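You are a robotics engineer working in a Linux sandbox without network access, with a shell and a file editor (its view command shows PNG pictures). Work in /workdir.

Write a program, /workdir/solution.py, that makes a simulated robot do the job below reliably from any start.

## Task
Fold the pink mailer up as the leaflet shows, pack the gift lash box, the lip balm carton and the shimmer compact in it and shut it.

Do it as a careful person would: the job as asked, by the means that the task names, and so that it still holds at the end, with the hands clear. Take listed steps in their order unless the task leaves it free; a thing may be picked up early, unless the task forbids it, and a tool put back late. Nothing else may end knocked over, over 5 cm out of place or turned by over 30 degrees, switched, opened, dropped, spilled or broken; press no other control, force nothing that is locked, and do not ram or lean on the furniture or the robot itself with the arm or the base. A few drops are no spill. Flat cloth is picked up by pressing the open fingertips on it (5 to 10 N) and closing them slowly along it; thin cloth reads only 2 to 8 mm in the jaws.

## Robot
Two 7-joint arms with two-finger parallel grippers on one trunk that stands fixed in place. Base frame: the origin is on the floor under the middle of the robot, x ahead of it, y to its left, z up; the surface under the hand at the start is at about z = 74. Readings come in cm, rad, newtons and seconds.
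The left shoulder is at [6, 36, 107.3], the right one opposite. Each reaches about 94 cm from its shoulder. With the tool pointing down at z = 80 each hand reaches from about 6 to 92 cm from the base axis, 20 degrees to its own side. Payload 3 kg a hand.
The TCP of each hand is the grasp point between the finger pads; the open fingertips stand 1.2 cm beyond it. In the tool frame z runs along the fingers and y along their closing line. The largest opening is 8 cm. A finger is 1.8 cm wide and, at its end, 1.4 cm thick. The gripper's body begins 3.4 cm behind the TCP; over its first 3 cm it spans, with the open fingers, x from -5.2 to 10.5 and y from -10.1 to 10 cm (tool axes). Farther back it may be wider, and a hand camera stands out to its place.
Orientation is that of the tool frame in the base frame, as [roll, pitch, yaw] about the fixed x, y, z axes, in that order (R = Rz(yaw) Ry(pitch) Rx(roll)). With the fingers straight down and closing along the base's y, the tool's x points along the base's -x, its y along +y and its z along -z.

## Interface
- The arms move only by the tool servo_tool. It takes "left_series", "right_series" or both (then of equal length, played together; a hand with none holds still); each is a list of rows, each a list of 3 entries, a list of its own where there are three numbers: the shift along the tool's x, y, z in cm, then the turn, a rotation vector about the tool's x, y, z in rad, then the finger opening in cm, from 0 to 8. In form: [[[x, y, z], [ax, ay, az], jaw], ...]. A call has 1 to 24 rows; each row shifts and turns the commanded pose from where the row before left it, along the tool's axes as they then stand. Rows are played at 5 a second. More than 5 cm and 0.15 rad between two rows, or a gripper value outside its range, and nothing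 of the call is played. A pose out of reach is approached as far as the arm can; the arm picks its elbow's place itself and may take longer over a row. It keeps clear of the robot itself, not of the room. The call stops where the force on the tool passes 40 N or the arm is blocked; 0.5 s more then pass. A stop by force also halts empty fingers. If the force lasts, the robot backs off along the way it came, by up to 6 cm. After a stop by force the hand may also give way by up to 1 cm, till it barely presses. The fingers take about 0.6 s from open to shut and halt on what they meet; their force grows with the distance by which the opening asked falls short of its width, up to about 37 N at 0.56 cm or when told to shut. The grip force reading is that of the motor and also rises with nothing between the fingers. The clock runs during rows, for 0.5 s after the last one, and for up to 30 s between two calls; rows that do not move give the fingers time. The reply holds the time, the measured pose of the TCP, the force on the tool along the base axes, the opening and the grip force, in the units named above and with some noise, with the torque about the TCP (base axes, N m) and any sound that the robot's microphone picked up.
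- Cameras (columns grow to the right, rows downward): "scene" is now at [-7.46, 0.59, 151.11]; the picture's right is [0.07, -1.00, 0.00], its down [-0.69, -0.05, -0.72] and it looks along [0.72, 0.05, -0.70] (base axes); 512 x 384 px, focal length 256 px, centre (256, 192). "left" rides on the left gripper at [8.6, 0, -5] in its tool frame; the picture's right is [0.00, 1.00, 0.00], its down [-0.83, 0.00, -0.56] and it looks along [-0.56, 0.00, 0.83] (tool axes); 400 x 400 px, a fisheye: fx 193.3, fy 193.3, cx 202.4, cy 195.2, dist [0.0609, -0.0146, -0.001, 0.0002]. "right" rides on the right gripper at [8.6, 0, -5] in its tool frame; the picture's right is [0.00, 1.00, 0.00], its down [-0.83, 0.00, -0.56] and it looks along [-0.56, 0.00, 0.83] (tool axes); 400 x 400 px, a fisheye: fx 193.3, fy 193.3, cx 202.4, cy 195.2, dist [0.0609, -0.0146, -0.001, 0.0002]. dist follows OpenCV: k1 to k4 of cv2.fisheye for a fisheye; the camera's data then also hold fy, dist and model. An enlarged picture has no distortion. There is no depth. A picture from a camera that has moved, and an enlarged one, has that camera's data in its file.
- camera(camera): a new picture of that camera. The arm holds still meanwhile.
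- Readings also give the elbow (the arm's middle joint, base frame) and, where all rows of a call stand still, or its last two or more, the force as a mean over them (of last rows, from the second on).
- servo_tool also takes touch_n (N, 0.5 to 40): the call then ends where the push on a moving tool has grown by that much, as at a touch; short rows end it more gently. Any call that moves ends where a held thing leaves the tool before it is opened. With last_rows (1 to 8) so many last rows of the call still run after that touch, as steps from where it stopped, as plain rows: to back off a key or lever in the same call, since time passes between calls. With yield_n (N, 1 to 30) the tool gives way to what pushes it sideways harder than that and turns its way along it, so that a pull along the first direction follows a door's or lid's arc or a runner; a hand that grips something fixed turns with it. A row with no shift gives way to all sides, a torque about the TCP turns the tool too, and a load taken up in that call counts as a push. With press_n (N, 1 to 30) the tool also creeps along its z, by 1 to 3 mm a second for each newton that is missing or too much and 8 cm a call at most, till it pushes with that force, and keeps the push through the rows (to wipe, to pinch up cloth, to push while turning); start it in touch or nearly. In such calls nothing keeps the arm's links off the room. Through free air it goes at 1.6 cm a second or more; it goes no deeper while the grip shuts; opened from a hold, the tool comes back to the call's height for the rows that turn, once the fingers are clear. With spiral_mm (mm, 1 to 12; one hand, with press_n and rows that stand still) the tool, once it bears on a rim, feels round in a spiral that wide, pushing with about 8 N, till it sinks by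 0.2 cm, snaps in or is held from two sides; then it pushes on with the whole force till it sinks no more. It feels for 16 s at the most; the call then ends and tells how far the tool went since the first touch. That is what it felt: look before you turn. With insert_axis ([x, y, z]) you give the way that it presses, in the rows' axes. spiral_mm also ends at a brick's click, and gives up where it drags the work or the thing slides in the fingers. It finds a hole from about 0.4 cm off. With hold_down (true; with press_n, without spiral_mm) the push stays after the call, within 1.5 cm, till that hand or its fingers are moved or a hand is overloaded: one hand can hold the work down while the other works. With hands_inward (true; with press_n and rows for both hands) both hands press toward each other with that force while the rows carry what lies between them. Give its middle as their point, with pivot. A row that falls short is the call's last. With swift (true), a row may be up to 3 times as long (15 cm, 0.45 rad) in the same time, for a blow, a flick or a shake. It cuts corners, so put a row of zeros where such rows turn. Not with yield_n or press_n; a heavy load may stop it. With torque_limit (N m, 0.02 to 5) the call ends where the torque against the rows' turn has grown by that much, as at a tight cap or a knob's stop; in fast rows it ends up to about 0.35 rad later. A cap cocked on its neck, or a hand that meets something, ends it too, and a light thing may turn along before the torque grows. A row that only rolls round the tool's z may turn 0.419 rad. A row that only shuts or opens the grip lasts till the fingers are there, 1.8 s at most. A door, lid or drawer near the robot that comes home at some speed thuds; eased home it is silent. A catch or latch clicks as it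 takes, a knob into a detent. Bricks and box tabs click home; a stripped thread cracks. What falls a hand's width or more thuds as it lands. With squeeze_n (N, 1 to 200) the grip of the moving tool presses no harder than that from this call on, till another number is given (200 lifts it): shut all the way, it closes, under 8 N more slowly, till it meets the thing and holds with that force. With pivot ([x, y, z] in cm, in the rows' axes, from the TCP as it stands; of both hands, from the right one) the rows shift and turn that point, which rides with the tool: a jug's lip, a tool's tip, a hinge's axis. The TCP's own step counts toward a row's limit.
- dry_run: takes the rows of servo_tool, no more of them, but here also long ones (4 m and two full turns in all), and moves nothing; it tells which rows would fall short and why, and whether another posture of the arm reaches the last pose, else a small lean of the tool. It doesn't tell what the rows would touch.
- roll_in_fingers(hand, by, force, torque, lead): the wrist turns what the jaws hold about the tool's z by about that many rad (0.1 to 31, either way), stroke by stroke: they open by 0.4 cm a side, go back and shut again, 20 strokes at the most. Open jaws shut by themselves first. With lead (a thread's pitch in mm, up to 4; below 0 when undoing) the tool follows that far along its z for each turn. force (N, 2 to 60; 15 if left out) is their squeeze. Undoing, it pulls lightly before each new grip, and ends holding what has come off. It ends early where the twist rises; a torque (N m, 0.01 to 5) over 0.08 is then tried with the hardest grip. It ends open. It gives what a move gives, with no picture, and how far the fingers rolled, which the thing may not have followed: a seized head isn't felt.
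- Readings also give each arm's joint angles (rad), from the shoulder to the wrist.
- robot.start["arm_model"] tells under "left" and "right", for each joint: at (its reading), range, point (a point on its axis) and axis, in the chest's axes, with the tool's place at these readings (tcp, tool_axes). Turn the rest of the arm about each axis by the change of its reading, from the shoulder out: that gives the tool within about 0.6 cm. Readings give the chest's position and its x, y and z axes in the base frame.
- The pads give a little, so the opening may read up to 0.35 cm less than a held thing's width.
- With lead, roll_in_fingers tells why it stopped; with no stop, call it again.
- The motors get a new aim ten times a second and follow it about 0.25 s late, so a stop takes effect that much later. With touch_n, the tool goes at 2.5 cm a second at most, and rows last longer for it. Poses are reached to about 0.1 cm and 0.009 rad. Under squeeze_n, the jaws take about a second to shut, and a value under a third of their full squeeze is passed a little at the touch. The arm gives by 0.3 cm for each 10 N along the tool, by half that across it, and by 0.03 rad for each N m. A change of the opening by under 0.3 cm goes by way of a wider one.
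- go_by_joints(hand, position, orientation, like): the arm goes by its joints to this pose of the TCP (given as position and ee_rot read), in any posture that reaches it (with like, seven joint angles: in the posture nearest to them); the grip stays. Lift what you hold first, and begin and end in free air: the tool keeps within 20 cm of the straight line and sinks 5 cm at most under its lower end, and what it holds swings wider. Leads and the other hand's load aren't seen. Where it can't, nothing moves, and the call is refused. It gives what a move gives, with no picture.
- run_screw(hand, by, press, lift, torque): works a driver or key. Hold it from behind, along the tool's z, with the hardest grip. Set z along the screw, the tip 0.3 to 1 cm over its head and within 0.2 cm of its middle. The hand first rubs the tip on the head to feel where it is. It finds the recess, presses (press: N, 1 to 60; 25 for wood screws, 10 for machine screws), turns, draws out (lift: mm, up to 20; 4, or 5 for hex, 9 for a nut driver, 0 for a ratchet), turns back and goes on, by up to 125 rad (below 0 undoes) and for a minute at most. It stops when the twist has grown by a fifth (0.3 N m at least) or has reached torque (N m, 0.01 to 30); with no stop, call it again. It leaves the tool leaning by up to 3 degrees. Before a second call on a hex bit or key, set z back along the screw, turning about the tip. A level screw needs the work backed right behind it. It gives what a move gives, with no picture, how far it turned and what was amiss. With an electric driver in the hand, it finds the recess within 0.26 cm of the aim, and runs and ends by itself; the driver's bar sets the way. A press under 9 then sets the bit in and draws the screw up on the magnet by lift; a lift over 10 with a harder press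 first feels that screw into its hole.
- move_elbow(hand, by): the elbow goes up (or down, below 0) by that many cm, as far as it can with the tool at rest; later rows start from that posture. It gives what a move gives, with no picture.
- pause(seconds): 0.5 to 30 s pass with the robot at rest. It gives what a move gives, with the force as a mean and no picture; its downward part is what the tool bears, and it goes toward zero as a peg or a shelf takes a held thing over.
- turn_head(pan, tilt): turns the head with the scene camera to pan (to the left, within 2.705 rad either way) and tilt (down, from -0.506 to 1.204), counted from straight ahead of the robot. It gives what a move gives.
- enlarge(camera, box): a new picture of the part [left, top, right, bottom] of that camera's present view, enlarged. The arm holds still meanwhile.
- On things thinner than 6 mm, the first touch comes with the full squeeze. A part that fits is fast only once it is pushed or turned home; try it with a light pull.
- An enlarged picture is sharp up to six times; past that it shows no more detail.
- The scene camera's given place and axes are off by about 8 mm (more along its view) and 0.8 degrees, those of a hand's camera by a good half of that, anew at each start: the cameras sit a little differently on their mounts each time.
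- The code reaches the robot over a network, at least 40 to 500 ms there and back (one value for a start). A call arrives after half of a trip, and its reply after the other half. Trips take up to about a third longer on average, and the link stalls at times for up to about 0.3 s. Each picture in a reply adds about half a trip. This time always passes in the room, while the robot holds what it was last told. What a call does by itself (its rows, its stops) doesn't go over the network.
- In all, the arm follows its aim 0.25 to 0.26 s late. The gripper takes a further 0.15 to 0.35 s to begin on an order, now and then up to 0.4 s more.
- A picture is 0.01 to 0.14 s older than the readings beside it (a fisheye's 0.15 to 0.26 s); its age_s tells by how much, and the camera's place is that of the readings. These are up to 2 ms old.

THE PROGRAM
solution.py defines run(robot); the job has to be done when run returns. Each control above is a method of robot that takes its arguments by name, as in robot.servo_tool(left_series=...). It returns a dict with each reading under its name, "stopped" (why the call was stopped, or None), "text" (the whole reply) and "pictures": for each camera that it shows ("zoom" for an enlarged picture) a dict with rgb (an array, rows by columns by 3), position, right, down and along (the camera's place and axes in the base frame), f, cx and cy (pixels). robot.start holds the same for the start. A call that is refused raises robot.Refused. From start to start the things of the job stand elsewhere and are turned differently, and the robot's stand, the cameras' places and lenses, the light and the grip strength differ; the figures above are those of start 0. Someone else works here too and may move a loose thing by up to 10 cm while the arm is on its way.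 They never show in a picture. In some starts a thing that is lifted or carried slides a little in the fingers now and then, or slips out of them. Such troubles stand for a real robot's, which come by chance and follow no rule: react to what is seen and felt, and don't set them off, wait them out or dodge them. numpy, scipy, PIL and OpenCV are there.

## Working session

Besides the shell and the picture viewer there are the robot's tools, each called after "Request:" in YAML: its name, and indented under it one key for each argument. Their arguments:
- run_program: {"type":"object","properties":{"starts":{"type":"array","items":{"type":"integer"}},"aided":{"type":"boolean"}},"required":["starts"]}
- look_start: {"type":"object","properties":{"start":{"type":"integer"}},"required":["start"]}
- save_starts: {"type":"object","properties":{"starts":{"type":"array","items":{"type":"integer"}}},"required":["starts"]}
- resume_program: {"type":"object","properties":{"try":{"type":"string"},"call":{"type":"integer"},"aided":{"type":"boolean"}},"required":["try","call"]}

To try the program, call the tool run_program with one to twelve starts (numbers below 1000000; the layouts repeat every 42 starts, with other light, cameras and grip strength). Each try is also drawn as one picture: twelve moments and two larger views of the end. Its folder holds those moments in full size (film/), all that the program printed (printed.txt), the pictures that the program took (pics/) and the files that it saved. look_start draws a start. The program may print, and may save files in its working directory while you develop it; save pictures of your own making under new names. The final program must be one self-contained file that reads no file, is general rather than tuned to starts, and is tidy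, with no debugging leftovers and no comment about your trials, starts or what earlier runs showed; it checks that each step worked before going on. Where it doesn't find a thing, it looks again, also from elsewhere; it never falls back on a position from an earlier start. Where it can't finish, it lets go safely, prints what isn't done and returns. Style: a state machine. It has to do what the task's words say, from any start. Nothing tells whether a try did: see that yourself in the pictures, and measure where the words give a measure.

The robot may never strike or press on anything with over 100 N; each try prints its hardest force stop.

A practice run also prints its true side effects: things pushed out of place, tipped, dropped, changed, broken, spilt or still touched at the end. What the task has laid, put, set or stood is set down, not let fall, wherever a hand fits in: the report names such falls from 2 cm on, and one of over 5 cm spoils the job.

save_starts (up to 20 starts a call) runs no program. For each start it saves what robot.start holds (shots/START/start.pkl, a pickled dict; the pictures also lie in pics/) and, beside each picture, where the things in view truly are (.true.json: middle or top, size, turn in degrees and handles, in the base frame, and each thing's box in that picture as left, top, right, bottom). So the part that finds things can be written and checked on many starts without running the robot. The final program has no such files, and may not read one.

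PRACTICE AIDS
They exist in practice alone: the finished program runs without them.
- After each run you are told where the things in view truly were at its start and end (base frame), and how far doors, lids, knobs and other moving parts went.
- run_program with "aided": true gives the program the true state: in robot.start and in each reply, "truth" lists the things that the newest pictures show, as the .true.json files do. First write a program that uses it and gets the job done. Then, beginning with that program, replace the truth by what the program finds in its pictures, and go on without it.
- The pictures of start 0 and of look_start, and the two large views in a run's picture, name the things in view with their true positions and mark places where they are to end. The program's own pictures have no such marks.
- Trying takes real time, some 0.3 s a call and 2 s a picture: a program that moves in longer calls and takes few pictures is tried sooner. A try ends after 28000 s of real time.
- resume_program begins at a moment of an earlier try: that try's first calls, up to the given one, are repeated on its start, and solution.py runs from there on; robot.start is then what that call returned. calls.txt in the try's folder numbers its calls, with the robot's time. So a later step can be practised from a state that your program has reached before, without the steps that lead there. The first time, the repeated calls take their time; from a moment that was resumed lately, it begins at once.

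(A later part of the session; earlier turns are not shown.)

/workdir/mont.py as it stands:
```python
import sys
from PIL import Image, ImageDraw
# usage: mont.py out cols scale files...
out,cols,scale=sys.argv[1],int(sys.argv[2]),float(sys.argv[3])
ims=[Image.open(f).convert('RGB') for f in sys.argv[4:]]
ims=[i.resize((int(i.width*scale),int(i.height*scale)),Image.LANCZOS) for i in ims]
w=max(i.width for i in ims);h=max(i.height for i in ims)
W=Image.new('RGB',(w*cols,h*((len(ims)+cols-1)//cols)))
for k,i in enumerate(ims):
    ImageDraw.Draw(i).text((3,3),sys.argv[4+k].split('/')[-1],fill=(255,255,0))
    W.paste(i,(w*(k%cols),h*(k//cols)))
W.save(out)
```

Request:
run_program:
  starts: [88,91,93,94,96,97,101,106,107,110]

```text
start 88: the program ran to its end; ended at 855 s after 434 calls; force stops 0; side effects: none; picture: runs/068_start88/film.png
truly, at the start (base frame, cm): pink mailer middle [48.7, 5.0, 74.1], turned -26.0 degrees; gift lash box middle [51.4, -21.4, 75.4], turned 10.0 degrees; pink mailer inside top [48.9, 5.4, 74.3], turned -26.0 degrees; lip balm carton middle [42.8, -23.0, 75.4], turned 10.0 degrees; shimmer compact middle [34.1, -24.6, 75.4], turned -80.0 degrees; gift board middle [42.8, -23.0, 74.3], turned -80.0 degrees; pink mailer back wall middle [52.9, 13.6, 74.1], turned to -0.0 degrees (shut 90.0, open 0.0); pink mailer lid middle [57.1, 22.0, 74.1], turned to 0.0 degrees (shut 90.0, open 0.0); pink mailer left back ear middle [41.3, 19.2, 74.1], turned to 0.0 degrees (shut 90.0, open 0.0); pink mailer left lid wing middle [46.8, 27.2, 74.1], turned to 0.0 degrees (shut 90.0, open 0.0); pink mailer right back ear middle [64.4, 7.7, 74.1], turned to 0.0 degrees (shut 90.0, open 0.0); pink mailer right lid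 wing middle [67.5, 17.0, 74.1], turned to 0.0 degrees (shut 90.0, open 0.0); pink mailer left outer wall middle [36.6, 11.0, 74.1], turned to 0.0 degrees (shut 90.0, open 0.0); pink mailer tuck flap middle [61.1, 30.1, 74.1], turned to -0.0 degrees (shut 90.0, open 0.0); pink mailer right outer wall middle [60.8, -1.0, 74.1], turned to 0.0 degrees (shut 90.0, open 0.0); pink mailer left wall top middle [33.5, 12.5, 74.1], turned to 0.0 degrees (shut 90.0, open 0.0)
truly, at the end (base frame, cm): pink mailer middle [52.5, 21.8, 74.1], turned -90.0 degrees; pink mailer left wall top middle [52.5, 31.8, 80.5], turned to 87.6 degrees (shut 90.0, open 0.0); pink mailer left outer wall middle [52.5, 32.2, 77.3], turned to 89.6 degrees (shut 90.0, open 0.0); pink mailer left inner wall middle [52.5, 31.5, 77.4], turned to 91.7 degrees (shut 90.0, open 0.0); pink mailer front wall middle [45.9, 21.9, 77.3], turned to 87.5 degrees (shut 90.0, open 0.0); pink mailer lid middle [52.5, 21.8, 80.2], turned to 90.9 degrees (shut 90.0, open 0.0); pink mailer tuck flap middle [46.3, 21.9, 77.2], turned to 88.7 degrees (shut 90.0, open 0.0); gift board middle [42.8, -23.0, 74.3], turned -80.0 degrees; pink mailer back wall middle [58.8, 21.8, 77.3], turned to 91.2 degrees (shut 90.0, open 0.0)
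truly, parts that move: pink mailer back wall turns from 90 (shut) to 0 (open) degrees: -0 at the start, -0 to 151.7 on the way, 91.2 at the end; pink mailer lid turns from 90 (shut) to 0 (open) degrees: 0 at the start, -3 to 92.1 on the way, 90.9 at the end; pink mailer left back ear turns from 90 (shut) to 0 (open) degrees: 0 at the start, -42.5 to 146.3 on the way, 89.6 at the end; pink mailer left lid wing turns from 90 (shut) to 0 (open) degrees: 0 at the start, 0 to 172 on the way, 94.5 at the end; pink mailer right back ear turns from 90 (shut) to 0 (open) degrees: 0 at the start, -42.5 to 148.2 on the way, 89.6 at the end; pink mailer right lid wing turns from 90 (shut) to 0 (open) degrees: 0 at the start, 0 to 172 on the way, 94.8 at the end; pink mailer left outer wall turns from 90 (shut) to 0 (open) degrees: 0 at the start, 0 to 90.5 on the way, 89.6 at the end; pink mailer tuck flap turns from 90 (shut) to 0 (open) degrees: -0 at the start, -0 to 115.5 on the way, 88.7 at the end
The mailer is packed and shut.

start 91: the program ran to its end; ended at 721 s after 409 calls; force stops 0; side effects: none; picture: runs/068_start91/film.png
truly, at the start (base frame, cm): pink mailer middle [51.7, 6.2, 74.1], turned -105.0 degrees; gift lash box middle [49.8, -43.5, 75.4], turned -91.0 degrees; pink mailer inside top [52.0, 6.1, 74.3], turned -105.0 degrees; lip balm carton middle [50.1, -34.7, 75.4], turned -91.0 degrees; shimmer compact middle [50.3, -25.9, 75.4], turned 179.0 degrees; gift board middle [50.1, -34.7, 74.3], turned 179.0 degrees; pink mailer front wall middle [42.5, 8.7, 74.1], turned to 0.0 degrees (shut 90.0, open 0.0); pink mailer right front ear middle [39.2, -3.7, 74.1], turned to -0.0 degrees (shut 90.0, open 0.0); pink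 mailer right inner wall middle [46.2, -13.5, 74.1], turned to 0.0 degrees (shut 90.0, open 0.0); pink mailer right outer wall middle [48.1, -6.8, 74.1], turned to 0.0 degrees (shut 90.0, open 0.0); pink mailer right wall top middle [47.1, -10.2, 74.1], turned to 0.0 degrees (shut 90.0, open 0.0); pink mailer left front ear middle [46.0, 21.1, 74.1], turned to -0.0 degrees (shut 90.0, open 0.0); pink mailer back wall middle [60.9, 3.7, 74.1], turned to -0.0 degrees (shut 90.0, open 0.0); pink mailer right back ear middle [57.3, -8.7, 74.1], turned to 0.0 degrees (shut 90.0, open 0.0); pink mailer left outer wall middle [55.2, 19.2, 74.1], turned to 0.0 degrees (shut 90.0, open 0.0); pink mailer left wall top middle [56.2, 22.6, 74.1], turned to 0.0 degrees (shut 90.0, open 0.0)
truly, at the end (base frame, cm): pink mailer middle [61.1, 14.9, 74.1], turned -90.0 degrees; gift lash box middle [50.0, 15.4, 74.8], turned -95.0 degrees; pink mailer inside top [61.5, 14.9, 74.3], turned -90.0 degrees; lip balm carton middle [50.1, -34.7, 75.4], turned -91.0 degrees; shimmer compact middle [50.3, -25.9, 75.4], turned 179.0 degrees; gift board middle [50.1, -34.7, 74.3], turned 179.0 degrees; pink mailer left wall top middle [61.1, 24.9, 80.5], turned to 90.3 degrees (shut 90.0, open 0.0); pink mailer left lid wing middle [68.3, 26.5, 86.8], turned to 1.1 degrees (shut 90.0, open 0.0); pink mailer left outer wall middle [61.1, 25.3, 77.3], turned to 89.5 degrees (shut 90.0, open 0.0); pink mailer left inner wall middle [61.1, 24.5, 77.3], turned to 89.1 degrees (shut 90.0, open 0.0)
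truly, parts that move: pink mailer front wall turns from 90 (shut) to 0 (open) degrees: 0 at the start, 0 to 99.7 on the way, 87.1 at the end; pink mailer right front ear turns from 90 (shut) to 0 (open) degrees: -0 at the start, -0 to 153 on the way, 89.5 at the end; pink mailer right inner wall turns from 90 (shut) to 0 (open) degrees: 0 at the start, 0 to 122.8 on the way, 92.8 at the end; pink mailer right outer wall turns from 90 (shut) to 0 (open) degrees: 0 at the start, -0.2 to 90.4 on the way, 89.5 at the end; pink mailer right wall top turns from 90 (shut) to 0 (open) degrees: 0 at the start, -0.2 to 88 on the way, 86.6 at the end; pink mailer left front ear turns from 90 (shut) to 0 (open) degrees: -0 at the start, -0 to 154.7 on the way, 89.5 at the end; pink mailer back wall turns from 90 (shut) to 0 (open) degrees: -0 at the start, -0 to 151.4 on the way, 85.9 at the end; pink mailer right back ear turns from 90 (shut) to 0 (open) degrees: 0 at the start, -41.1 to 149.7 on the way, 89.5 at the end
Could not pack the gift lash box: the gift lash box is not in the fingers.
Could not pack the gift lash box: the gift lash box lies too close to the mailer.
Could not pack the gift lash box: the gift lash box lies too close to the mailer.
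Could not pack the gift lash box: the gift lash box lies too close to the mailer.
Not done: pack the gift lash box, pack the lip balm carton, pack the shimmer compact, fold the tuck flap, fold the right wing, fold the left wing, shut the lid.

start 93: the program ran to its end; ended at 833 s after 449 calls; force stops 0; side effects: none; picture: runs/068_start93/film.png
truly, at the start (base frame, cm): pink mailer middle [59.0, -0.5, 74.1], turned -11.0 degrees; gift lash box middle [42.4, -34.1, 75.4], turned -79.0 degrees; pink mailer inside top [59.1, -0.1, 74.3], turned -11.0 degrees; lip balm carton middle [40.7, -25.5, 75.4], turned -79.0 degrees; shimmer compact middle [39.1, -16.8, 75.4], turned -169.0 degrees; pink mailer lid middle [62.7, 18.1, 74.1], turned to 0.0 degrees (shut 90.0, open 0.0); pink mailer right lid wing middle [74.1, 15.9, 74.1], turned to 0.0 degrees (shut 90.0, open 0.0); pink mailer back wall middle [60.9, 8.9, 74.1], turned to -0.0 degrees (shut 90.0, open 0.0); pink mailer right back ear middle [73.5, 6.2, 74.1], turned to 0.0 degrees (shut 90.0, open 0.0); pink mailer tuck flap middle [64.5, 26.9, 74.1], turned to -0.0 degrees (shut 90.0, open 0.0); gift board middle [40.7, -25.5, 74.3], turned -169.0 degrees; pink mailer left lid wing middle [51.4, 20.5, 74.1], turned to 0.0 degrees (shut 90.0, open 0.0); pink mailer right outer wall middle [72.2, -3.2, 74.1], turned to 0.0 degrees (shut 90.0, open 0.0); pink mailer left back ear middle [48.2, 11.3, 74.1], turned to 0.0 degrees (shut 90.0, open 0.0); pink mailer right wall top middle [75.6, -3.9, 74.1], turned to 0.0 degrees (shut 90.0, open 0.0); mailer leaflet middle [97.7, 18.0, 87.3], turned -88.0 degrees
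truly, at the end (base frame, cm): pink mailer middle [51.8, 21.9, 74.1], turned -90.0 degrees; pink mailer left wall top middle [51.8, 32.0, 80.5], turned to 87.9 degrees (shut 90.0, open 0.0); pink mailer left front ear middle [48.0, 31.9, 77.4], turned to 89.5 degrees (shut 90.0, open 0.0); pink mailer left outer wall middle [51.8, 32.3, 77.3], turned to 89.6 degrees (shut 90.0, open 0.0); pink mailer left inner wall middle [51.8, 31.6, 77.4], turned to 91.4 degrees (shut 90.0, open 0.0); gift board middle [40.7, -25.5, 74.3], turned -169.0 degrees; pink mailer lid middle [51.9, 21.9, 80.2], turned to 91.2 degrees (shut 90.0, open 0.0); pink mailer front wall middle [45.1, 21.9, 77.3], turned to 85.0 degrees (shut 90.0, open 0.0); pink mailer tuck flap middle [45.7, 21.9, 77.2], turned to 88.3 degrees (shut 90.0, open 0.0); pink mailer back wall middle [58.2, 21.9, 77.3], turned to 90.9 degrees (shut 90.0, open 0.0)
truly, parts that move: pink mailer lid turns from 90 (shut) to 0 (open) degrees: 0 at the start, -2.5 to 91.8 on the way, 91.2 at the end; pink mailer right lid wing turns from 90 (shut) to 0 (open) degrees: 0 at the start, 0 to 172 on the way, 93.7 at the end; pink mailer back wall turns from 90 (shut) to 0 (open) degrees: -0 at the start, -0.1 to 151.2 on the way, 90.9 at the end; pink mailer right back ear turns from 90 (shut) to 0 (open) degrees: 0 at the start, -40.3 to 148.1 on the way, 89.6 at the end; pink mailer tuck flap turns from 90 (shut) to 0 (open) degrees: -0 at the start, -0 to 115.3 on the way, 88.3 at the end; pink mailer left lid wing turns from 90 (shut) to 0 (open) degrees: 0 at the start, 0 to 172 on the way, 94.5 at the end; pink mailer right outer wall turns from 90 (shut) to 0 (open) degrees: 0 at the start, -0.1 to 90.4 on the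 way, 89.7 at the end; pink mailer left back ear turns from 90 (shut) to 0 (open) degrees: 0 at the start, -40.3 to 146.6 on the way, 89.6 at the end
The mailer is packed and shut.

start 94: the program ran to its end; ended at 923 s after 439 calls; force stops 0; side effects: none; picture: runs/068_start94/film.png
truly, at the start (base frame, cm): pink mailer middle [54.3, 11.5, 74.1], turned -85.0 degrees; gift lash box middle [49.9, -27.2, 75.4], turned 165.0 degrees; pink mailer inside top [54.7, 11.5, 74.3], turned -85.0 degrees; lip balm carton middle [58.3, -29.5, 75.4], turned 165.0 degrees; shimmer compact middle [66.8, -31.9, 75.4], turned 75.0 degrees; pink mailer back wall middle [63.9, 12.3, 74.1], turned to -0.0 degrees (shut 90.0, open 0.0); pink mailer lid middle [73.2, 13.1, 74.1], turned to 0.0 degrees (shut 90.0, open 0.0); pink mailer right lid wing middle [74.3, 1.6, 74.1], turned to 0.0 degrees (shut 90.0, open 0.0); pink mailer right back ear middle [64.8, -0.5, 74.1], turned to 0.0 degrees (shut 90.0, open 0.0); pink mailer tuck flap middle [82.2, 13.8, 74.1], turned to -0.0 degrees (shut 90.0, open 0.0); pink mailer left lid wing middle [72.4, 24.6, 74.1], turned to 0.0 degrees (shut 90.0, open 0.0); gift board middle [58.3, -29.5, 74.3], turned 75.0 degrees; pink mailer left back ear middle [62.6, 25.1, 74.1], turned to 0.0 degrees (shut 90.0, open 0.0); pink mailer right outer wall middle [55.5, -2.0, 74.1], turned to 0.0 degrees (shut 90.0, open 0.0); pink mailer left outer wall middle [53.2, 24.9, 74.1], turned to 0.0 degrees (shut 90.0, open 0.0); pink mailer right wall top middle [55.8, -5.5, 74.1], turned to 0.0 degrees (shut 90.0, open 0.0)
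truly, at the end (base frame, cm): pink mailer middle [50.1, 21.8, 74.1], turned -90.0 degrees; pink mailer left wall top middle [50.2, 31.9, 80.4], turned to 90.6 degrees (shut 90.0, open 0.0); pink mailer left outer wall middle [50.2, 32.2, 77.3], turned to 89.6 degrees (shut 90.0, open 0.0); pink mailer left inner wall middle [50.2, 31.5, 77.3], turned to 88.7 degrees (shut 90.0, open 0.0); pink mailer lid middle [50.3, 21.8, 80.2], turned to 91.9 degrees (shut 90.0, open 0.0); pink mailer front wall middle [43.6, 21.9, 77.3], turned to 87.8 degrees (shut 90.0, open 0.0); pink mailer tuck flap middle [44.1, 21.9, 77.2], turned to 87.5 degrees (shut 90.0, open 0.0); gift board middle [58.3, -29.5, 74.3], turned 75.0 degrees; pink mailer back wall middle [56.5, 21.8, 77.3], turned to 90.2 degrees (shut 90.0, open 0.0)
truly, parts that move: pink mailer back wall turns from 90 (shut) to 0 (open) degrees: -0 at the start, -0 to 152.3 on the way, 90.2 at the end; pink mailer lid turns from 90 (shut) to 0 (open) degrees: 0 at the start, -2.9 to 91.9 on the way, 91.9 at the end; pink mailer right lid wing turns from 90 (shut) to 0 (open) degrees: 0 at the start, 0 to 172 on the way, 89.1 at the end; pink mailer right back ear turns from 90 (shut) to 0 (open) degrees: 0 at the start, -44.6 to 148.6 on the way, 89.6 at the end; pink mailer tuck flap turns from 90 (shut) to 0 (open) degrees: -0 at the start, -0 to 116.9 on the way, 87.5 at the end; pink mailer left lid wing turns from 90 (shut) to 0 (open) degrees: 0 at the start, 0 to 172 on the way, 95.2 at the end; pink mailer left back ear turns from 90 (shut) to 0 (open) degrees: 0 at the start, -44.6 to 145.3 on the way, 89.6 at the end; pink mailer right outer wall turns from 90 (shut) to 0 (open) degrees: 0 at the start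, -0.8 to 90.4 on the way, 89.6 at the end
The mailer is packed and shut.

start 96: the program ran to its end; ended at 911 s after 468 calls; force stops 0; side effects: none; picture: runs/068_start96/film.png
truly, at the start (base frame, cm): pink mailer middle [53.1, 27.4, 74.1], turned -149.0 degrees; gift lash box middle [60.8, -14.3, 75.4], turned 43.0 degrees; pink mailer inside top [53.3, 27.1, 74.3], turned -149.0 degrees; lip balm carton middle [54.3, -20.3, 75.4], turned 43.0 degrees; shimmer compact middle [47.9, -26.2, 75.4], turned -47.0 degrees; gift board middle [54.3, -20.3, 74.3], turned -47.0 degrees; pink mailer left front ear middle [59.2, 42.1, 74.1], turned to -0.0 degrees (shut 90.0, open 0.0); pink mailer left outer wall middle [64.6, 34.4, 74.1], turned to 0.0 degrees (shut 90.0, open 0.0); pink mailer front wall middle [48.2, 35.6, 74.1], turned to 0.0 degrees (shut 90.0, open 0.0); pink mailer left wall top middle [67.6, 36.2, 74.1], turned to 0.0 degrees (shut 90.0, open 0.0); pink mailer left inner wall middle [70.6, 38.0, 74.1], turned to 0.0 degrees (shut 90.0, open 0.0); pink mailer left back ear middle [69.0, 26.0, 74.1], turned to 0.0 degrees (shut 90.0, open 0.0); pink mailer back wall middle [58.1, 19.2, 74.1], turned to -0.0 degrees (shut 90.0, open 0.0); pink mailer right front ear middle [37.2, 28.8, 74.1], turned to -0.0 degrees (shut 90.0, open 0.0); pink mailer right outer wall middle [41.5, 20.4, 74.1], turned to 0.0 degrees (shut 90.0, open 0.0); pink mailer right lid wing middle [53.1, 5.1, 74.1], turned to 0.0 degrees (shut 90.0, open 0.0)
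truly, at the end (base frame, cm): pink mailer middle [51.8, 14.8, 74.1], turned -90.0 degrees; pink mailer left wall top middle [51.8, 24.9, 80.5], turned to 88.2 degrees (shut 90.0, open 0.0); pink mailer left outer wall middle [51.8, 25.2, 77.3], turned to 89.6 degrees (shut 90.0, open 0.0); pink mailer left inner wall middle [51.8, 24.5, 77.4], turned to 91.2 degrees (shut 90.0, open 0.0); pink mailer lid middle [51.8, 14.8, 80.2], turned to 90.9 degrees (shut 90.0, open 0.0); pink mailer front wall middle [45.2, 14.9, 77.3], turned to 87.3 degrees (shut 90.0, open 0.0)
truly, parts that move: pink mailer left front ear turns from 90 (shut) to 0 (open) degrees: -0 at the start, -0 to 154.9 on the way, 89.5 at the end; pink mailer left outer wall turns from 90 (shut) to 0 (open) degrees: 0 at the start, 0 to 90.4 on the way, 89.6 at the end; pink mailer front wall turns from 90 (shut) to 0 (open) degrees: 0 at the start, 0 to 98.6 on the way, 87.3 at the end; pink mailer left wall top turns from 90 (shut) to 0 (open) degrees: 0 at the start, 0 to 98.7 on the way, 88.2 at the end; pink mailer left inner wall turns from 90 (shut) to 0 (open) degrees: 0 at the start, 0 to 110.2 on the way, 91.2 at the end; pink mailer left back ear turns from 90 (shut) to 0 (open) degrees: 0 at the start, -44 to 146.7 on the way, 89.6 at the end; pink mailer back wall turns from 90 (shut) to 0 (open) degrees: -0 at the start, -0.1 to 152.1 on the way, 91.2 at the end; pink mailer right front ear turns from 90 (shut) to 0 (open) degrees: -0 at the start, -0.1 to 154.7 on the way, 89.5 at the end
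Could not roll in the left side: stopped in row 2 (right hand): the arm was blocked; the commanded pose is now the measured one.
The mailer is packed and shut.

start 97: the program ran to its end; ended at 1139 s after 548 calls; force stops 3, the hardest at 40 N; side effects: none; picture: runs/068_start97/film.png
truly, at the start (base frame, cm): pink mailer middle [53.1, 19.6, 74.1], turned 20.0 degrees; gift lash box middle [46.9, -10.9, 75.4], turned -165.0 degrees; pink mailer inside top [53.0, 19.9, 74.3], turned 20.0 degrees; lip balm carton middle [55.4, -8.5, 75.4], turned -165.0 degrees; shimmer compact middle [63.9, -6.2, 75.4], turned 105.0 degrees; pink mailer back wall middle [49.8, 28.6, 74.1], turned to -0.0 degrees (shut 90.0, open 0.0); pink mailer right back ear middle [62.0, 32.8, 74.1], turned to 0.0 degrees (shut 90.0, open 0.0); pink mailer lid middle [46.6, 37.4, 74.1], turned to 0.0 degrees (shut 90.0, open 0.0); pink mailer right lid wing middle [57.4, 41.4, 74.1], turned to 0.0 degrees (shut 90.0, open 0.0); gift board middle [55.4, -8.5, 74.3], turned 105.0 degrees; pink mailer right outer wall middle [65.8, 24.2, 74.1], turned to 0.0 degrees (shut 90.0, open 0.0); pink mailer right wall top middle [69.1, 25.4, 74.1], turned to 0.0 degrees (shut 90.0, open 0.0); pink mailer left back ear middle [37.8, 24.0, 74.1], turned to 0.0 degrees (shut 90.0, open 0.0); pink mailer tuck flap middle [43.5, 45.9, 74.1], turned to -0.0 degrees (shut 90.0, open 0.0); pink mailer right inner wall middle [72.3, 26.5, 74.1], turned to 0.0 degrees (shut 90.0, open 0.0); pink mailer left lid wing middle [35.7, 33.5, 74.1], turned to 0.0 degrees (shut 90.0, open 0.0)
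truly, at the end (base frame, cm): pink mailer middle [51.8, 14.8, 74.1], turned -91.0 degrees; pink mailer left wall top middle [52.0, 24.9, 80.4], turned to 90.5 degrees (shut 90.0, open 0.0); pink mailer left front ear middle [48.2, 24.9, 77.4], turned to 89.5 degrees (shut 90.0, open 0.0); pink mailer left outer wall middle [52.0, 25.2, 77.3], turned to 89.6 degrees (shut 90.0, open 0.0); pink mailer left inner wall middle [52.0, 24.5, 77.3], turned to 88.9 degrees (shut 90.0, open 0.0); pink mailer front wall middle [45.2, 15.0, 77.3], turned to 84.9 degrees (shut 90.0, open 0.0); pink mailer lid middle [51.9, 14.8, 80.2], turned to 90.9 degrees (shut 90.0, open 0.0)
truly, parts that move: pink mailer back wall turns from 90 (shut) to 0 (open) degrees: -0 at the start, -0 to 152.2 on the way, 91.2 at the end; pink mailer right back ear turns from 90 (shut) to 0 (open) degrees: 0 at the start, -44.4 to 147.5 on the way, 89.6 at the end; pink mailer lid turns from 90 (shut) to 0 (open) degrees: 0 at the start, -2.3 to 90.9 on the way, 90.9 at the end; pink mailer right lid wing turns from 90 (shut) to 0 (open) degrees: 0 at the start, 0 to 172 on the way, 92.8 at the end; pink mailer right outer wall turns from 90 (shut) to 0 (open) degrees: 0 at the start, -0.1 to 90.4 on the way, 89.6 at the end; pink mailer right wall top turns from 90 (shut) to 0 (open) degrees: 0 at the start, -0.3 to 88 on the way, 85 at the end; pink mailer left back ear turns from 90 (shut) to 0 (open) degrees: 0 at the start, -44.4 to 145.8 on the way, 89.6 at the end; pink mailer tuck flap turns from 90 (shut) to 0 (open) degrees: -0 at the start, -0 to 115 on the way, 88.6 at the end
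Could not fold up the back wall: stopped in row 3 (right hand): the force on the tool passed its limit at 40 N (the readings are from after the stop); the commanded pose is now the measured one.
Could not roll in the left side: stopped in row 3 (left hand): the force on the tool passed its limit at 40 N (the readings are from after the stop); the commanded pose is now the measured one.
Could not fold the tuck flap: stopped in row 2 (left hand): the force on the tool passed its limit at 40 N (the readings are from after the stop); the commanded pose is now the measured one.
The mailer is packed and shut.

start 101: the program ran to its end; ended at 978 s after 519 calls; force stops 0; side effects: none; picture: runs/068_start101/film.png
truly, at the start (base frame, cm): pink mailer middle [40.7, 29.0, 74.1], turned -74.0 degrees; gift lash box middle [48.7, -26.5, 75.4], turned -125.0 degrees; pink mailer inside top [41.1, 29.1, 74.3], turned -74.0 degrees; lip balm carton middle [53.6, -19.3, 75.4], turned -125.0 degrees; shimmer compact middle [58.6, -12.0, 75.4], turned 145.0 degrees; gift board middle [53.6, -19.3, 74.3], turned 145.0 degrees; pink mailer back wall middle [49.9, 31.6, 74.1], turned to -0.0 degrees (shut 90.0, open 0.0); pink mailer right outer wall middle [44.5, 16.0, 74.1], turned to 0.0 degrees (shut 90.0, open 0.0); pink mailer right back ear middle [53.3, 19.2, 74.1], turned to 0.0 degrees (shut 90.0, open 0.0); pink mailer front wall middle [31.6, 26.3, 74.1], turned to 0.0 degrees (shut 90.0, open 0.0); pink mailer right wall top middle [45.4, 12.6, 74.1], turned to 0.0 degrees (shut 90.0, open 0.0); pink mailer lid middle [59.0, 34.2, 74.1], turned to 0.0 degrees (shut 90.0, open 0.0); pink mailer left back ear middle [46.3, 43.9, 74.1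], turned to 0.0 degrees (shut 90.0, open 0.0); pink mailer left outer wall middle [37.0, 41.9, 74.1], turned to 0.0 degrees (shut 90.0, open 0.0); pink mailer right front ear middle [35.2, 14.0, 74.1], turned to -0.0 degrees (shut 90.0, open 0.0); pink mailer right lid wing middle [62.3, 23.1, 74.1], turned to 0.0 degrees (shut 90.0, open 0.0)
truly, at the end (base frame, cm): pink mailer middle [52.2, 19.0, 74.1], turned -90.0 degrees; pink mailer left wall top middle [52.3, 29.0, 80.5], turned to 88.4 degrees (shut 90.0, open 0.0); pink mailer left outer wall middle [52.3, 29.3, 77.3], turned to 89.6 degrees (shut 90.0, open 0.0); pink mailer left inner wall middle [52.3, 28.6, 77.4], turned to 90.9 degrees (shut 90.0, open 0.0); pink mailer front wall middle [45.7, 19.0, 77.3], turned to 87.1 degrees (shut 90.0, open 0.0); pink mailer lid middle [52.4, 19.0, 80.2], turned to 92.2 degrees (shut 90.0, open 0.0); pink mailer tuck flap middle [46.2, 19.0, 77.2], turned to 87.2 degrees (shut 90.0, open 0.0)
truly, parts that move: pink mailer back wall turns from 90 (shut) to 0 (open) degrees: -0 at the start, -0 to 153.3 on the way, 89.9 at the end; pink mailer right outer wall turns from 90 (shut) to 0 (open) degrees: 0 at the start, -0.2 to 90.4 on the way, 89.6 at the end; pink mailer right back ear turns from 90 (shut) to 0 (open) degrees: 0 at the start, -48.2 to 146.1 on the way, 89.6 at the end; pink mailer front wall turns from 90 (shut) to 0 (open) degrees: 0 at the start, 0 to 97.6 on the way, 87.1 at the end; pink mailer right wall top turns from 90 (shut) to 0 (open) degrees: 0 at the start, -0.3 to 91.5 on the way, 90.4 at the end; pink mailer lid turns from 90 (shut) to 0 (open) degrees: 0 at the start, -2.4 to 92.4 on the way, 92.2 at the end; pink mailer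 left back ear turns from 90 (shut) to 0 (open) degrees: 0 at the start, -48.2 to 146.4 on the way, 89.6 at the end; pink mailer left outer wall turns from 90 (shut) to 0 (open) degrees: 0 at the start, 0 to 90.4 on the way, 89.6 at the end
Could not pack the shimmer compact: the shimmer compact is not in the fingers.
The mailer is packed and shut.

start 106: the program ran to its end; ended at 761 s after 409 calls; force stops 0; side effects: none; picture: runs/068_start106/film.png
truly, at the start (base frame, cm): pink mailer middle [58.7, 15.7, 74.1], turned -46.0 degrees; gift lash box middle [83.8, -19.0, 75.4], turned 31.0 degrees; pink mailer inside top [59.0, 16.0, 74.3], turned -46.0 degrees; lip balm carton middle [76.2, -23.5, 75.4], turned 31.0 degrees; shimmer compact middle [68.6, -28.0, 75.4], turned -59.0 degrees; pink mailer front wall middle [51.8, 9.2, 74.1], turned to 0.0 degrees (shut 90.0, open 0.0); pink mailer left front ear middle [43.0, 18.6, 74.1], turned to -0.0 degrees (shut 90.0, open 0.0); pink mailer left outer wall middle [49.4, 25.5, 74.1], turned to 0.0 degrees (shut 90.0, open 0.0); pink mailer left wall top middle [47.0, 28.0, 74.1], turned to 0.0 degrees (shut 90.0, open 0.0); pink mailer back wall middle [65.7, 22.3, 74.1], turned to -0.0 degrees (shut 90.0, open 0.0); gift board middle [76.2, -23.5, 74.3], turned -59.0 degrees; pink mailer left back ear middle [56.7, 31.5, 74.1], turned to 0.0 degrees (shut 90.0, open 0.0); pink mailer left inner wall middle [44.7, 30.5, 74.1], turned to 0.0 degrees (shut 90.0, open 0.0); pink mailer right front ear middle [60.8, -0.1, 74.1], turned to -0.0 degrees (shut 90.0, open 0.0); pink mailer right outer wall middle [68.0, 5.9, 74.1], turned to 0.0 degrees (shut 90.0, open 0.0); pink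 mailer right wall top middle [70.4, 3.4, 74.1], turned to 0.0 degrees (shut 90.0, open 0.0)
truly, at the end (base frame, cm): pink mailer left wall top middle [51.0, 31.7, 80.5], turned to 88.3 degrees (shut 90.0, open 0.0); pink mailer left outer wall middle [51.0, 32.0, 77.3], turned to 89.6 degrees (shut 90.0, open 0.0); pink mailer left inner wall middle [51.0, 31.3, 77.4], turned to 91.0 degrees (shut 90.0, open 0.0); pink mailer lid middle [51.1, 21.6, 80.2], turned to 90.9 degrees (shut 90.0, open 0.0); pink mailer front wall middle [44.5, 21.6, 77.3], turned to 86.2 degrees (shut 90.0, open 0.0); pink mailer tuck flap middle [44.9, 21.6, 77.2], turned to 88.6 degrees (shut 90.0, open 0.0); pink mailer back wall middle [57.4, 21.7, 77.3], turned to 91.2 degrees (shut 90.0, open 0.0)
truly, parts that move: pink mailer front wall turns from 90 (shut) to 0 (open) degrees: 0 at the start, 0 to 98.6 on the way, 86.2 at the end; pink mailer left front ear turns from 90 (shut) to 0 (open) degrees: -0 at the start, -0 to 156.1 on the way, 89.5 at the end; pink mailer left outer wall turns from 90 (shut) to 0 (open) degrees: 0 at the start, 0 to 90.4 on the way, 89.6 at the end; pink mailer left wall top turns from 90 (shut) to 0 (open) degrees: 0 at the start, 0 to 97.2 on the way, 88.3 at the end; pink mailer back wall turns from 90 (shut) to 0 (open) degrees: -0 at the start, -0 to 152.5 on the way, 91.2 at the end; pink mailer left back ear turns from 90 (shut) to 0 (open) degrees: 0 at the start, -45.3 to 146.1 on the way, 89.6 at the end; pink mailer left inner wall turns from 90 (shut) to 0 (open) degrees: 0 at the start, 0 to 109.8 on the way, 91 at the end; pink mailer right front ear turns from 90 (shut) to 0 (open) degrees: -0 at the start, -0.1 to 155 on the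 way, 89.5 at the end
The mailer is packed and shut.

start 107: the program ran to its end; ended at 866 s after 434 calls; force stops 0; side effects: none; picture: runs/068_start107/film.png
truly, at the start (base frame, cm): pink mailer middle [63.9, 0.9, 74.1], turned -25.0 degrees; gift lash box middle [52.4, -38.2, 75.4], turned -109.0 degrees; pink mailer inside top [64.1, 1.3, 74.3], turned -25.0 degrees; lip balm carton middle [55.2, -29.9, 75.4], turned -109.0 degrees; shimmer compact middle [58.0, -21.6, 75.4], turned 161.0 degrees; pink mailer left wall top middle [48.5, 8.1, 74.1], turned to 0.0 degrees (shut 90.0, open 0.0); pink mailer left outer wall middle [51.7, 6.6, 74.1], turned to 0.0 degrees (shut 90.0, open 0.0); pink mailer left inner wall middle [45.4, 9.5, 74.1], turned to 0.0 degrees (shut 90.0, open 0.0); pink mailer left front ear middle [48.2, -2.2, 74.1], turned to -0.0 degrees (shut 90.0, open 0.0); gift board middle [55.2, -29.9, 74.3], turned 161.0 degrees; pink mailer left back ear middle [56.2, 14.9, 74.1], turned to 0.0 degrees (shut 90.0, open 0.0); pink mailer front wall middle [59.9, -7.7, 74.1], turned to 0.0 degrees (shut 90.0, open 0.0); pink mailer back wall middle [67.9, 9.6, 74.1], turned to -0.0 degrees (shut 90.0, open 0.0); pink mailer left lid wing middle [61.5, 23.1, 74.1], turned to 0.0 degrees (shut 90.0, open 0.0); pink mailer lid middle [71.9, 18.1, 74.1], turned to 0.0 degrees (shut 90.0, open 0.0); pink mailer right outer wall middle [76.1, -4.8, 74.1], turned to 0.0 degrees (shut 90.0, open 0.0)
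truly, at the end (base frame, cm): pink mailer middle [50.7, 21.9, 74.1], turned -90.0 degrees; pink mailer left wall top middle [50.8, 31.9, 80.5], turned to 88.9 degrees (shut 90.0, open 0.0); pink mailer left front ear middle [47.0, 31.9, 77.4], turned to 89.5 degrees (shut 90.0, open 0.0); pink mailer left outer wall middle [50.8, 32.2, 77.3], turned to 89.5 degrees (shut 90.0, open 0.0); pink mailer left inner wall middle [50.8, 31.5, 77.4], turned to 90.5 degrees (shut 90.0, open 0.0); pink mailer lid middle [51.1, 21.9, 80.2], turned to 94.2 degrees (shut 90.0, open 0.0); pink mailer front wall middle [44.1, 21.9, 77.3], turned to 84.8 degrees (shut 90.0, open 0.0); pink mailer tuck flap middle [44.8, 21.9, 77.2], turned to 84.9 degrees (shut 90.0, open 0.0); gift board middle [55.2, -29.9, 74.3], turned 161.0 degrees; pink mailer back wall middle [57.3, 21.9, 77.3], turned to 87.8 degrees (shut 90.0, open 0.0)
truly, parts that move: pink mailer left wall top turns from 90 (shut) to 0 (open) degrees: 0 at the start, 0 to 98.6 on the way, 88.9 at the end; pink mailer left outer wall turns from 90 (shut) to 0 (open) degrees: 0 at the start, 0 to 90.4 on the way, 89.5 at the end; pink mailer left inner wall turns from 90 (shut) to 0 (open) degrees: 0 at the start, 0 to 109.6 on the way, 90.5 at the end; pink mailer left front ear turns from 90 (shut) to 0 (open) degrees: -0 at the start, -0 to 156.4 on the way, 89.5 at the end; pink mailer left back ear turns from 90 (shut) to 0 (open) degrees: 0 at the start, -41.2 to 145.8 on the way, 89.5 at the end; pink mailer front wall turns from 90 (shut) to 0 (open) degrees: 0 at the start, 0 to 100.1 on the way, 84.8 at the end; pink mailer back wall turns from 90 (shut) to 0 (open) degrees: -0 at the start, -0 to 151.4 on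 the way, 87.8 at the end; pink mailer left lid wing turns from 90 (shut) to 0 (open) degrees: 0 at the start, 0 to 172 on the way, 94.9 at the end
The mailer is packed and shut.

start 110: the program ran to its end; ended at 941 s after 465 calls; force stops 0; side effects: none; picture: runs/068_start110/film.png
truly, at the start (base frame, cm): pink mailer middle [55.2, 11.2, 74.1], turned 28.0 degrees; gift lash box middle [46.1, -14.5, 75.4], turned 111.0 degrees; pink mailer inside top [55.1, 11.5, 74.3], turned 28.0 degrees; lip balm carton middle [49.3, -22.7, 75.4], turned 111.0 degrees; shimmer compact middle [52.5, -30.9, 75.4], turned 21.0 degrees; gift board middle [49.3, -22.7, 74.3], turned 21.0 degrees; pink mailer right outer wall middle [67.2, 17.5, 74.1], turned to 0.0 degrees (shut 90.0, open 0.0); pink mailer back wall middle [50.8, 19.6, 74.1], turned to -0.0 degrees (shut 90.0, open 0.0); pink mailer right back ear middle [62.2, 25.5, 74.1], turned to 0.0 degrees (shut 90.0, open 0.0); pink mailer right wall top middle [70.3, 19.1, 74.1], turned to 0.0 degrees (shut 90.0, open 0.0); pink mailer front wall middle [59.7, 2.8, 74.1], turned to 0.0 degrees (shut 90.0, open 0.0); pink mailer right front ear middle [71.0, 8.9, 74.1], turned to -0.0 degrees (shut 90.0, open 0.0); pink mailer right inner wall middle [73.3, 20.7, 74.1], turned to 0.0 degrees (shut 90.0, open 0.0); pink mailer lid middle [46.4, 27.9, 74.1], turned to 0.0 degrees (shut 90.0, open 0.0); pink mailer right lid wing middle [56.6, 33.4, 74.1], turned to 0.0 degrees (shut 90.0, open 0.0); pink mailer left outer wall middle [43.3, 4.9, 74.1], turned to 0.0 degrees (shut 90.0, open 0.0)
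truly, at the end (base frame, cm): pink mailer middle [52.6, 14.8, 74.1], turned -90.0 degrees; pink mailer left wall top middle [52.6, 24.8, 80.5], turned to 87.7 degrees (shut 90.0, open 0.0); pink mailer left outer wall middle [52.6, 25.1, 77.3], turned to 89.6 degrees (shut 90.0, open 0.0); pink mailer left inner wall middle [52.6, 24.4, 77.4], turned to 91.6 degrees (shut 90.0, open 0.0); gift board middle [49.3, -22.7, 74.3], turned 21.0 degrees
truly, parts that move: pink mailer right outer wall turns from 90 (shut) to 0 (open) degrees: 0 at the start, -0.6 to 90.4 on the way, 89.6 at the end; pink mailer back wall turns from 90 (shut) to 0 (open) degrees: -0 at the start, -0.2 to 152.1 on the way, 91.2 at the end; pink mailer right back ear turns from 90 (shut) to 0 (open) degrees: 0 at the start, -43.7 to 149.4 on the way, 89.6 at the end; pink mailer right wall top turns from 90 (shut) to 0 (open) degrees: 0 at the start, 0 to 88.5 on the way, 85.1 at the end; pink mailer front wall turns from 90 (shut) to 0 (open) degrees: 0 at the start, 0 to 98.3 on the way, 87.5 at the end; pink mailer right front ear turns from 90 (shut) to 0 (open) degrees: -0 at the start, -0 to 156.1 on the way, 89.5 at the end; pink mailer right inner wall turns from 90 (shut) to 0 (open) degrees: 0 at the start, 0 to 121.6 on the way, 94.2 at the end; pink mailer lid turns from 90 (shut) to 0 (open) degrees: 0 at the start, -3.2 to 91.7 on the way, 90.9 at the end
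Could not pack the gift lash box: the gift lash box is not in the fingers.
The mailer is packed and shut.
```

```bash
cd /workdir; ls runs/068_start91 runs/068_start91/pics | tail -40 | tr '\n' ' '; sed -n '262,330p' runs/068_start91/calls.txt | cut -c1-200
```

```text
387_left.json 387_left.png 388_zoom.json 388_zoom.png 389_zoom.json 389_zoom.png 390_zoom.json 390_zoom.png 400_zoom.json 400_zoom.png 401_right.json 401_right.png 402_left.json 402_left.png 417_zoom.json 417_zoom.png 421_zoom.json 421_zoom.png 422_right.json 422_right.png 423_left.json 423_left.png 427_zoom.json 427_zoom.png 428_right.json 428_right.png 429_left.json 429_left.png 430_zoom.json 430_zoom.png 431_zoom.json 431_zoom.png 432_zoom.json 432_zoom.png 442_zoom.json 442_zoom.png 443_right.json 443_right.png 444_left.json 444_left.png 262 501.4 s camera
263 501.5 s camera
264 501.8 s enlarge
265 501.9 s enlarge
266 503.5 s servo_tool
267 504.9 s servo_tool
268 505.0 s camera
269 506.1 s servo_tool
270 507.7 s servo_tool
271 509.5 s servo_tool
272 510.2 s servo_tool
273 512.4 s servo_tool
274 516.0 s servo_tool
275 516.0 s enlarge
276 516.1 s camera
277 516.2 s camera
278 519.7 s servo_tool
279 520.4 s servo_tool
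280 522.0 s servo_tool
281 523.8 s servo_tool
282 524.7 s servo_tool
283 526.2 s servo_tool
284 530.4 s servo_tool
285 531.7 s go_by_joints
286 533.0 s servo_tool
287 534.2 s servo_tool
288 535.8 s servo_tool
289 535.9 s enlarge
290 541.0 s servo_tool
291 542.9 s go_by_joints
292 545.4 s servo_tool
293 545.5 s enlarge
294 545.5 s camera
295 545.6 s camera
296 546.7 s servo_tool
297 549.7 s servo_tool
298 551.3 s go_by_joints
299 551.4 s enlarge
300 551.6 s camera
301 551.7 s camera
302 552.0 s enlarge
303 552.1 s enlarge
304 552.3 s enlarge
305 555.9 s servo_tool
306 557.8 s go_by_joints
307 560.9 s servo_tool
308 562.5 s servo_tool
309 563.6 s servo_tool
310 565.2 s servo_tool
311 568.4 s servo_tool
312 570.9 s servo_tool
313 571.0 s enlarge
314 571.1 s camera
315 571.2 s camera
316 572.4 s servo_tool
317 574.0 s servo_tool
318 576.9 s servo_tool
319 580.3 s servo_tool
320 582.1 s go_by_joints
321 586.3 s servo_tool
322 588.4 s servo_tool
323 588.5 s camera
324 590.3 s servo_tool
325 591.7 s servo_tool
326 595.1 s servo_tool
327 596.4 s servo_tool
328 597.6 s servo_tool
329 599.2 s servo_tool
330 599.2 s enlarge
```

View /workdir/runs/068_start91/film.png

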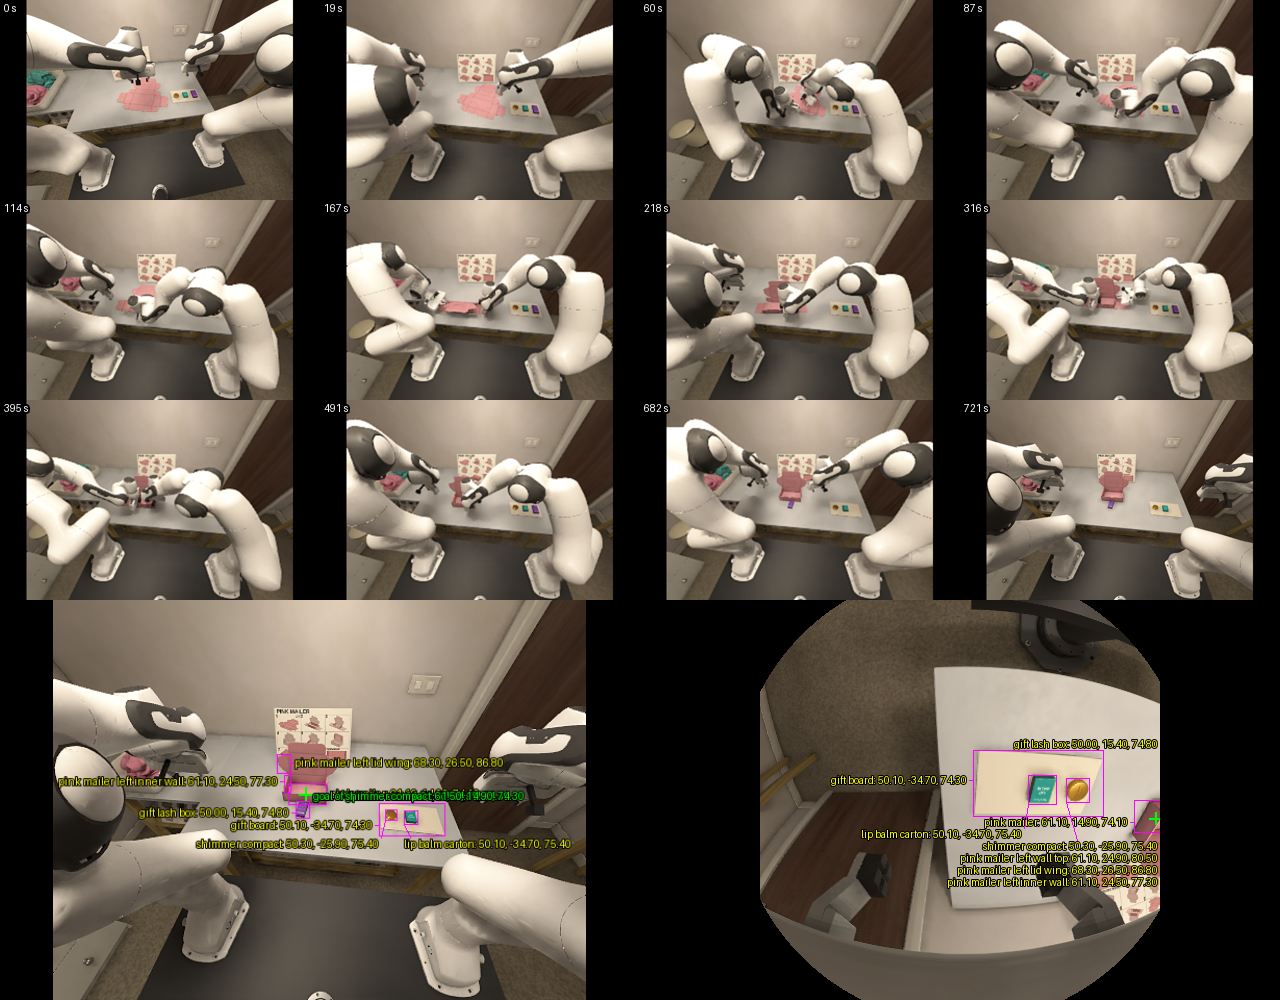

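```bash
cd /workdir/runs/068_start91/pics; ls *zoom.png | awk -F_ '$1>270 && $1<372' | tr '\n' ' '; python3 /workdir/mont.py /tmp/m.png 5 0.7 $(ls *zoom.png | awk -F_ '$1>285 && $1<372'); cat /workdir/src/c_table.py
```

```text
291_zoom.png 302_zoom.png 305_zoom.png 306_zoom.png 316_zoom.png 331_zoom.png 335_zoom.png 342_zoom.png 345_zoom.png 346_zoom.png 347_zoom.png 356_zoom.png 
# ---------------------------------------------------------------- the gifts and the table

BOARD = 0.6
TALL = 27.0


class Gift:
    """One of the things to pack: its colour, its outline (x across the jaws) and its place in the mailer."""

    HEIGHT = 1.6

    def __init__(self, name, colour, width, length, slot):
        self.name, self.colour, self.width, self.slot, self.round = name, colour, width, slot, length is None
        outline = ([(width / 2 * cos(a), width / 2 * sin(a)) for a in range(0, 360, 15)] if self.round
                   else rectangle(-width / 2, width / 2, -length / 2, length / 2))
        self.corners = np.array([(x, y, z) for x, y in outline for z in (0, self.HEIGHT)])
        self.area = cv2.contourArea(np.float32(outline))

    def mask(self, view):
        low, high, vivid = self.colour
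        hue, saturation, value = cv2.split(cv2.cvtColor(cv2.GaussianBlur(view.rgb, (0, 0), 0.8), cv2.COLOR_RGB2HSV))
        return np.float32((hue > low) & (hue < high) & (saturation > vivid) & (value > 28))

    def find(self, view, centre, half, base=TABLE + BOARD):
        """The frame of the gift, which lies about at this height; None if it is not seen."""
        step = 0.1 if max(half) < 20 else 0.25
        mask, places = view.from_above(self.mask(view), centre, half, base + self.HEIGHT, step)
        mask = cv2.morphologyEx(np.uint8(mask > 0.5), cv2.MORPH_OPEN, np.ones((round(0.2 / step) | 1,) * 2))
        mask = cv2.morphologyEx(mask, cv2.MORPH_CLOSE, np.ones((round(1.5 / step) | 1,) * 2))
        eye, found = view.pose()[0], []
        for contour in cv2.findContours(mask, cv2.RETR_EXTERNAL, cv2.CHAIN_APPROX_SIMPLE)[0]:
            hull = cv2.convexHull(contour)
            if 0.45 < cv2.contourArea(hull) * step ** 2 / self.area < 2.6:
                line = cv2.polylines(np.zeros_like(mask), [hull], True, 1)
                rim = places[line > 0, :2][::max(1, int(line.sum()) // 120)]
                found += [self.fit(rim, eye, base, yaw) for yaw in ((0,) if self.round else (0, 45, 90, 135))]
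        frame, miss = min(found, key=lambda fit: fit[1], default=(None, np.inf))
        return frame if miss < 0.45 else None

    def fit(self, rim, eye, base, yaw):
        def misses(values):
            corners = Frame(*values).to_base(self.corners) + (base - TABLE) * UP
            shadow = eye + (corners - eye) * (base + self.HEIGHT - eye[2]) / (corners[:, 2:] - eye[2])
            hull = shadow[cv2.convexHull(np.float32(shadow[:, :2]), returnPoints=False)[:, 0], :2]
            normals = unit((np.roll(hull, -1, axis=0) - hull)[:, ::-1] * (1, -1))
            return ((rim[:, None] - hull) * normals).sum(2).max(1) + 0.04

        result = least_squares(misses, [*rim.mean(0), yaw], loss='soft_l1', f_scale=0.1, x_scale=(1, 1, 15),
                               max_nfev=25)
        return Frame(*result.x), np.abs(result.fun).mean()

    def distance(self, frame, points):
        """How far the nearest of these points is outside the gift."""
        outline = np.float32(self.corners[::2, :2])
        return -max(cv2.pointPolygonTest(outline, point, True) for point in frame.to_local(points)[:, :2].tolist())

    def lies_in(self, frame, view):
        """Whether the view shows the gift inside the mailer."""
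        mask, places = view.from_above(self.mask(view), frame.origin[:2], (12, 12), TABLE + CARD + self.HEIGHT, 0.2)
        inside = (abs(frame.to_local(places)[..., :2]) < (9.5, 6.5)).all(-1)
        return mask[inside].sum() * 0.2 ** 2 > 0.25 * self.area


GIFTS = [Gift('gift lash box', (245, 305, 0.3), 4.5, 8.5, -5.1),
         Gift('lip balm carton', (150, 200, 0.3), 4.5, 6.0, 5.1),
         Gift('shimmer compact', (24, 60, 0.42), 5.0, None, 0.0)]


class Table:
    """The table's front edge and what stands on it: the gifts, the low board under them and the tall leaflet."""

    def __init__(self, view, gift_view, mailer):
        rgb, places = view.from_above(view.rgb, (64, 8), (44, 54), TABLE, 0.5)
        red, green, blue = cv2.split(cv2.GaussianBlur(rgb, (0, 0), 1.0))
        local = mailer.frame.to_local(places.reshape(-1, 3))
        blank = np.any([panel.covers(local, 0.8) for panel in PANELS.values()], axis=0).reshape(red.shape)
        tint = np.hypot(red - green, green - blue) / (green + 10)
        level = np.median(green[(tint < 0.04) & ~blank])
        bare = (tint < 0.055) & (green > 0.55 * level)
        top = (bare | blank)[:, abs(places[0, :, 1] - 15) < 40].mean(1) > 0.6
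        self.edge = places[np.convolve(top, np.ones(8), 'valid').argmax(), 0, 0]
        self.gifts = {}
        self.find_gifts(gift_view, GIFTS)
        taken = np.uint8(~bare & ~blank & (places[..., 0] > self.edge + 1.5))
        points = places[cv2.morphologyEx(taken, cv2.MORPH_OPEN, np.ones((3, 3))) > 0][::3]
        points = points[view.shows(view.project(points)) & ~view.behind_arms(points)]
        low = (points[:, 1] < -30) | (points[:, 0] < 68)
        for frame in self.gifts.values():
            low |= np.linalg.norm(points - frame.origin, axis=1) < 12
        self.low, self.tall = points[low], points[~low]

    def find_gifts(self, view, gifts):
        """Notes where the view shows these gifts; gives those that it does show."""
        depth = (98 - self.edge) / 2
        found = {gift: gift.find(view, (self.edge + depth, -5), (depth, 56)) for gift in gifts}
        self.gifts.update({gift: frame for gift, frame in found.items() if frame})
        return [gift for gift in gifts if found[gift]]

    def obstacles(self):
        """For each height, the places that are taken up to it."""
        spots = [frame.to_base(np.linspace(first, second, 5)) for gift, frame in self.gifts.items()
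                 for first, second in itertools.combinations(gift.corners[::6 if gift.round else 2], 2)]
        return {BOARD: self.low, BOARD + Gift.HEIGHT: np.vstack(spots or [self.low[:0]]), TALL: self.tall}
```

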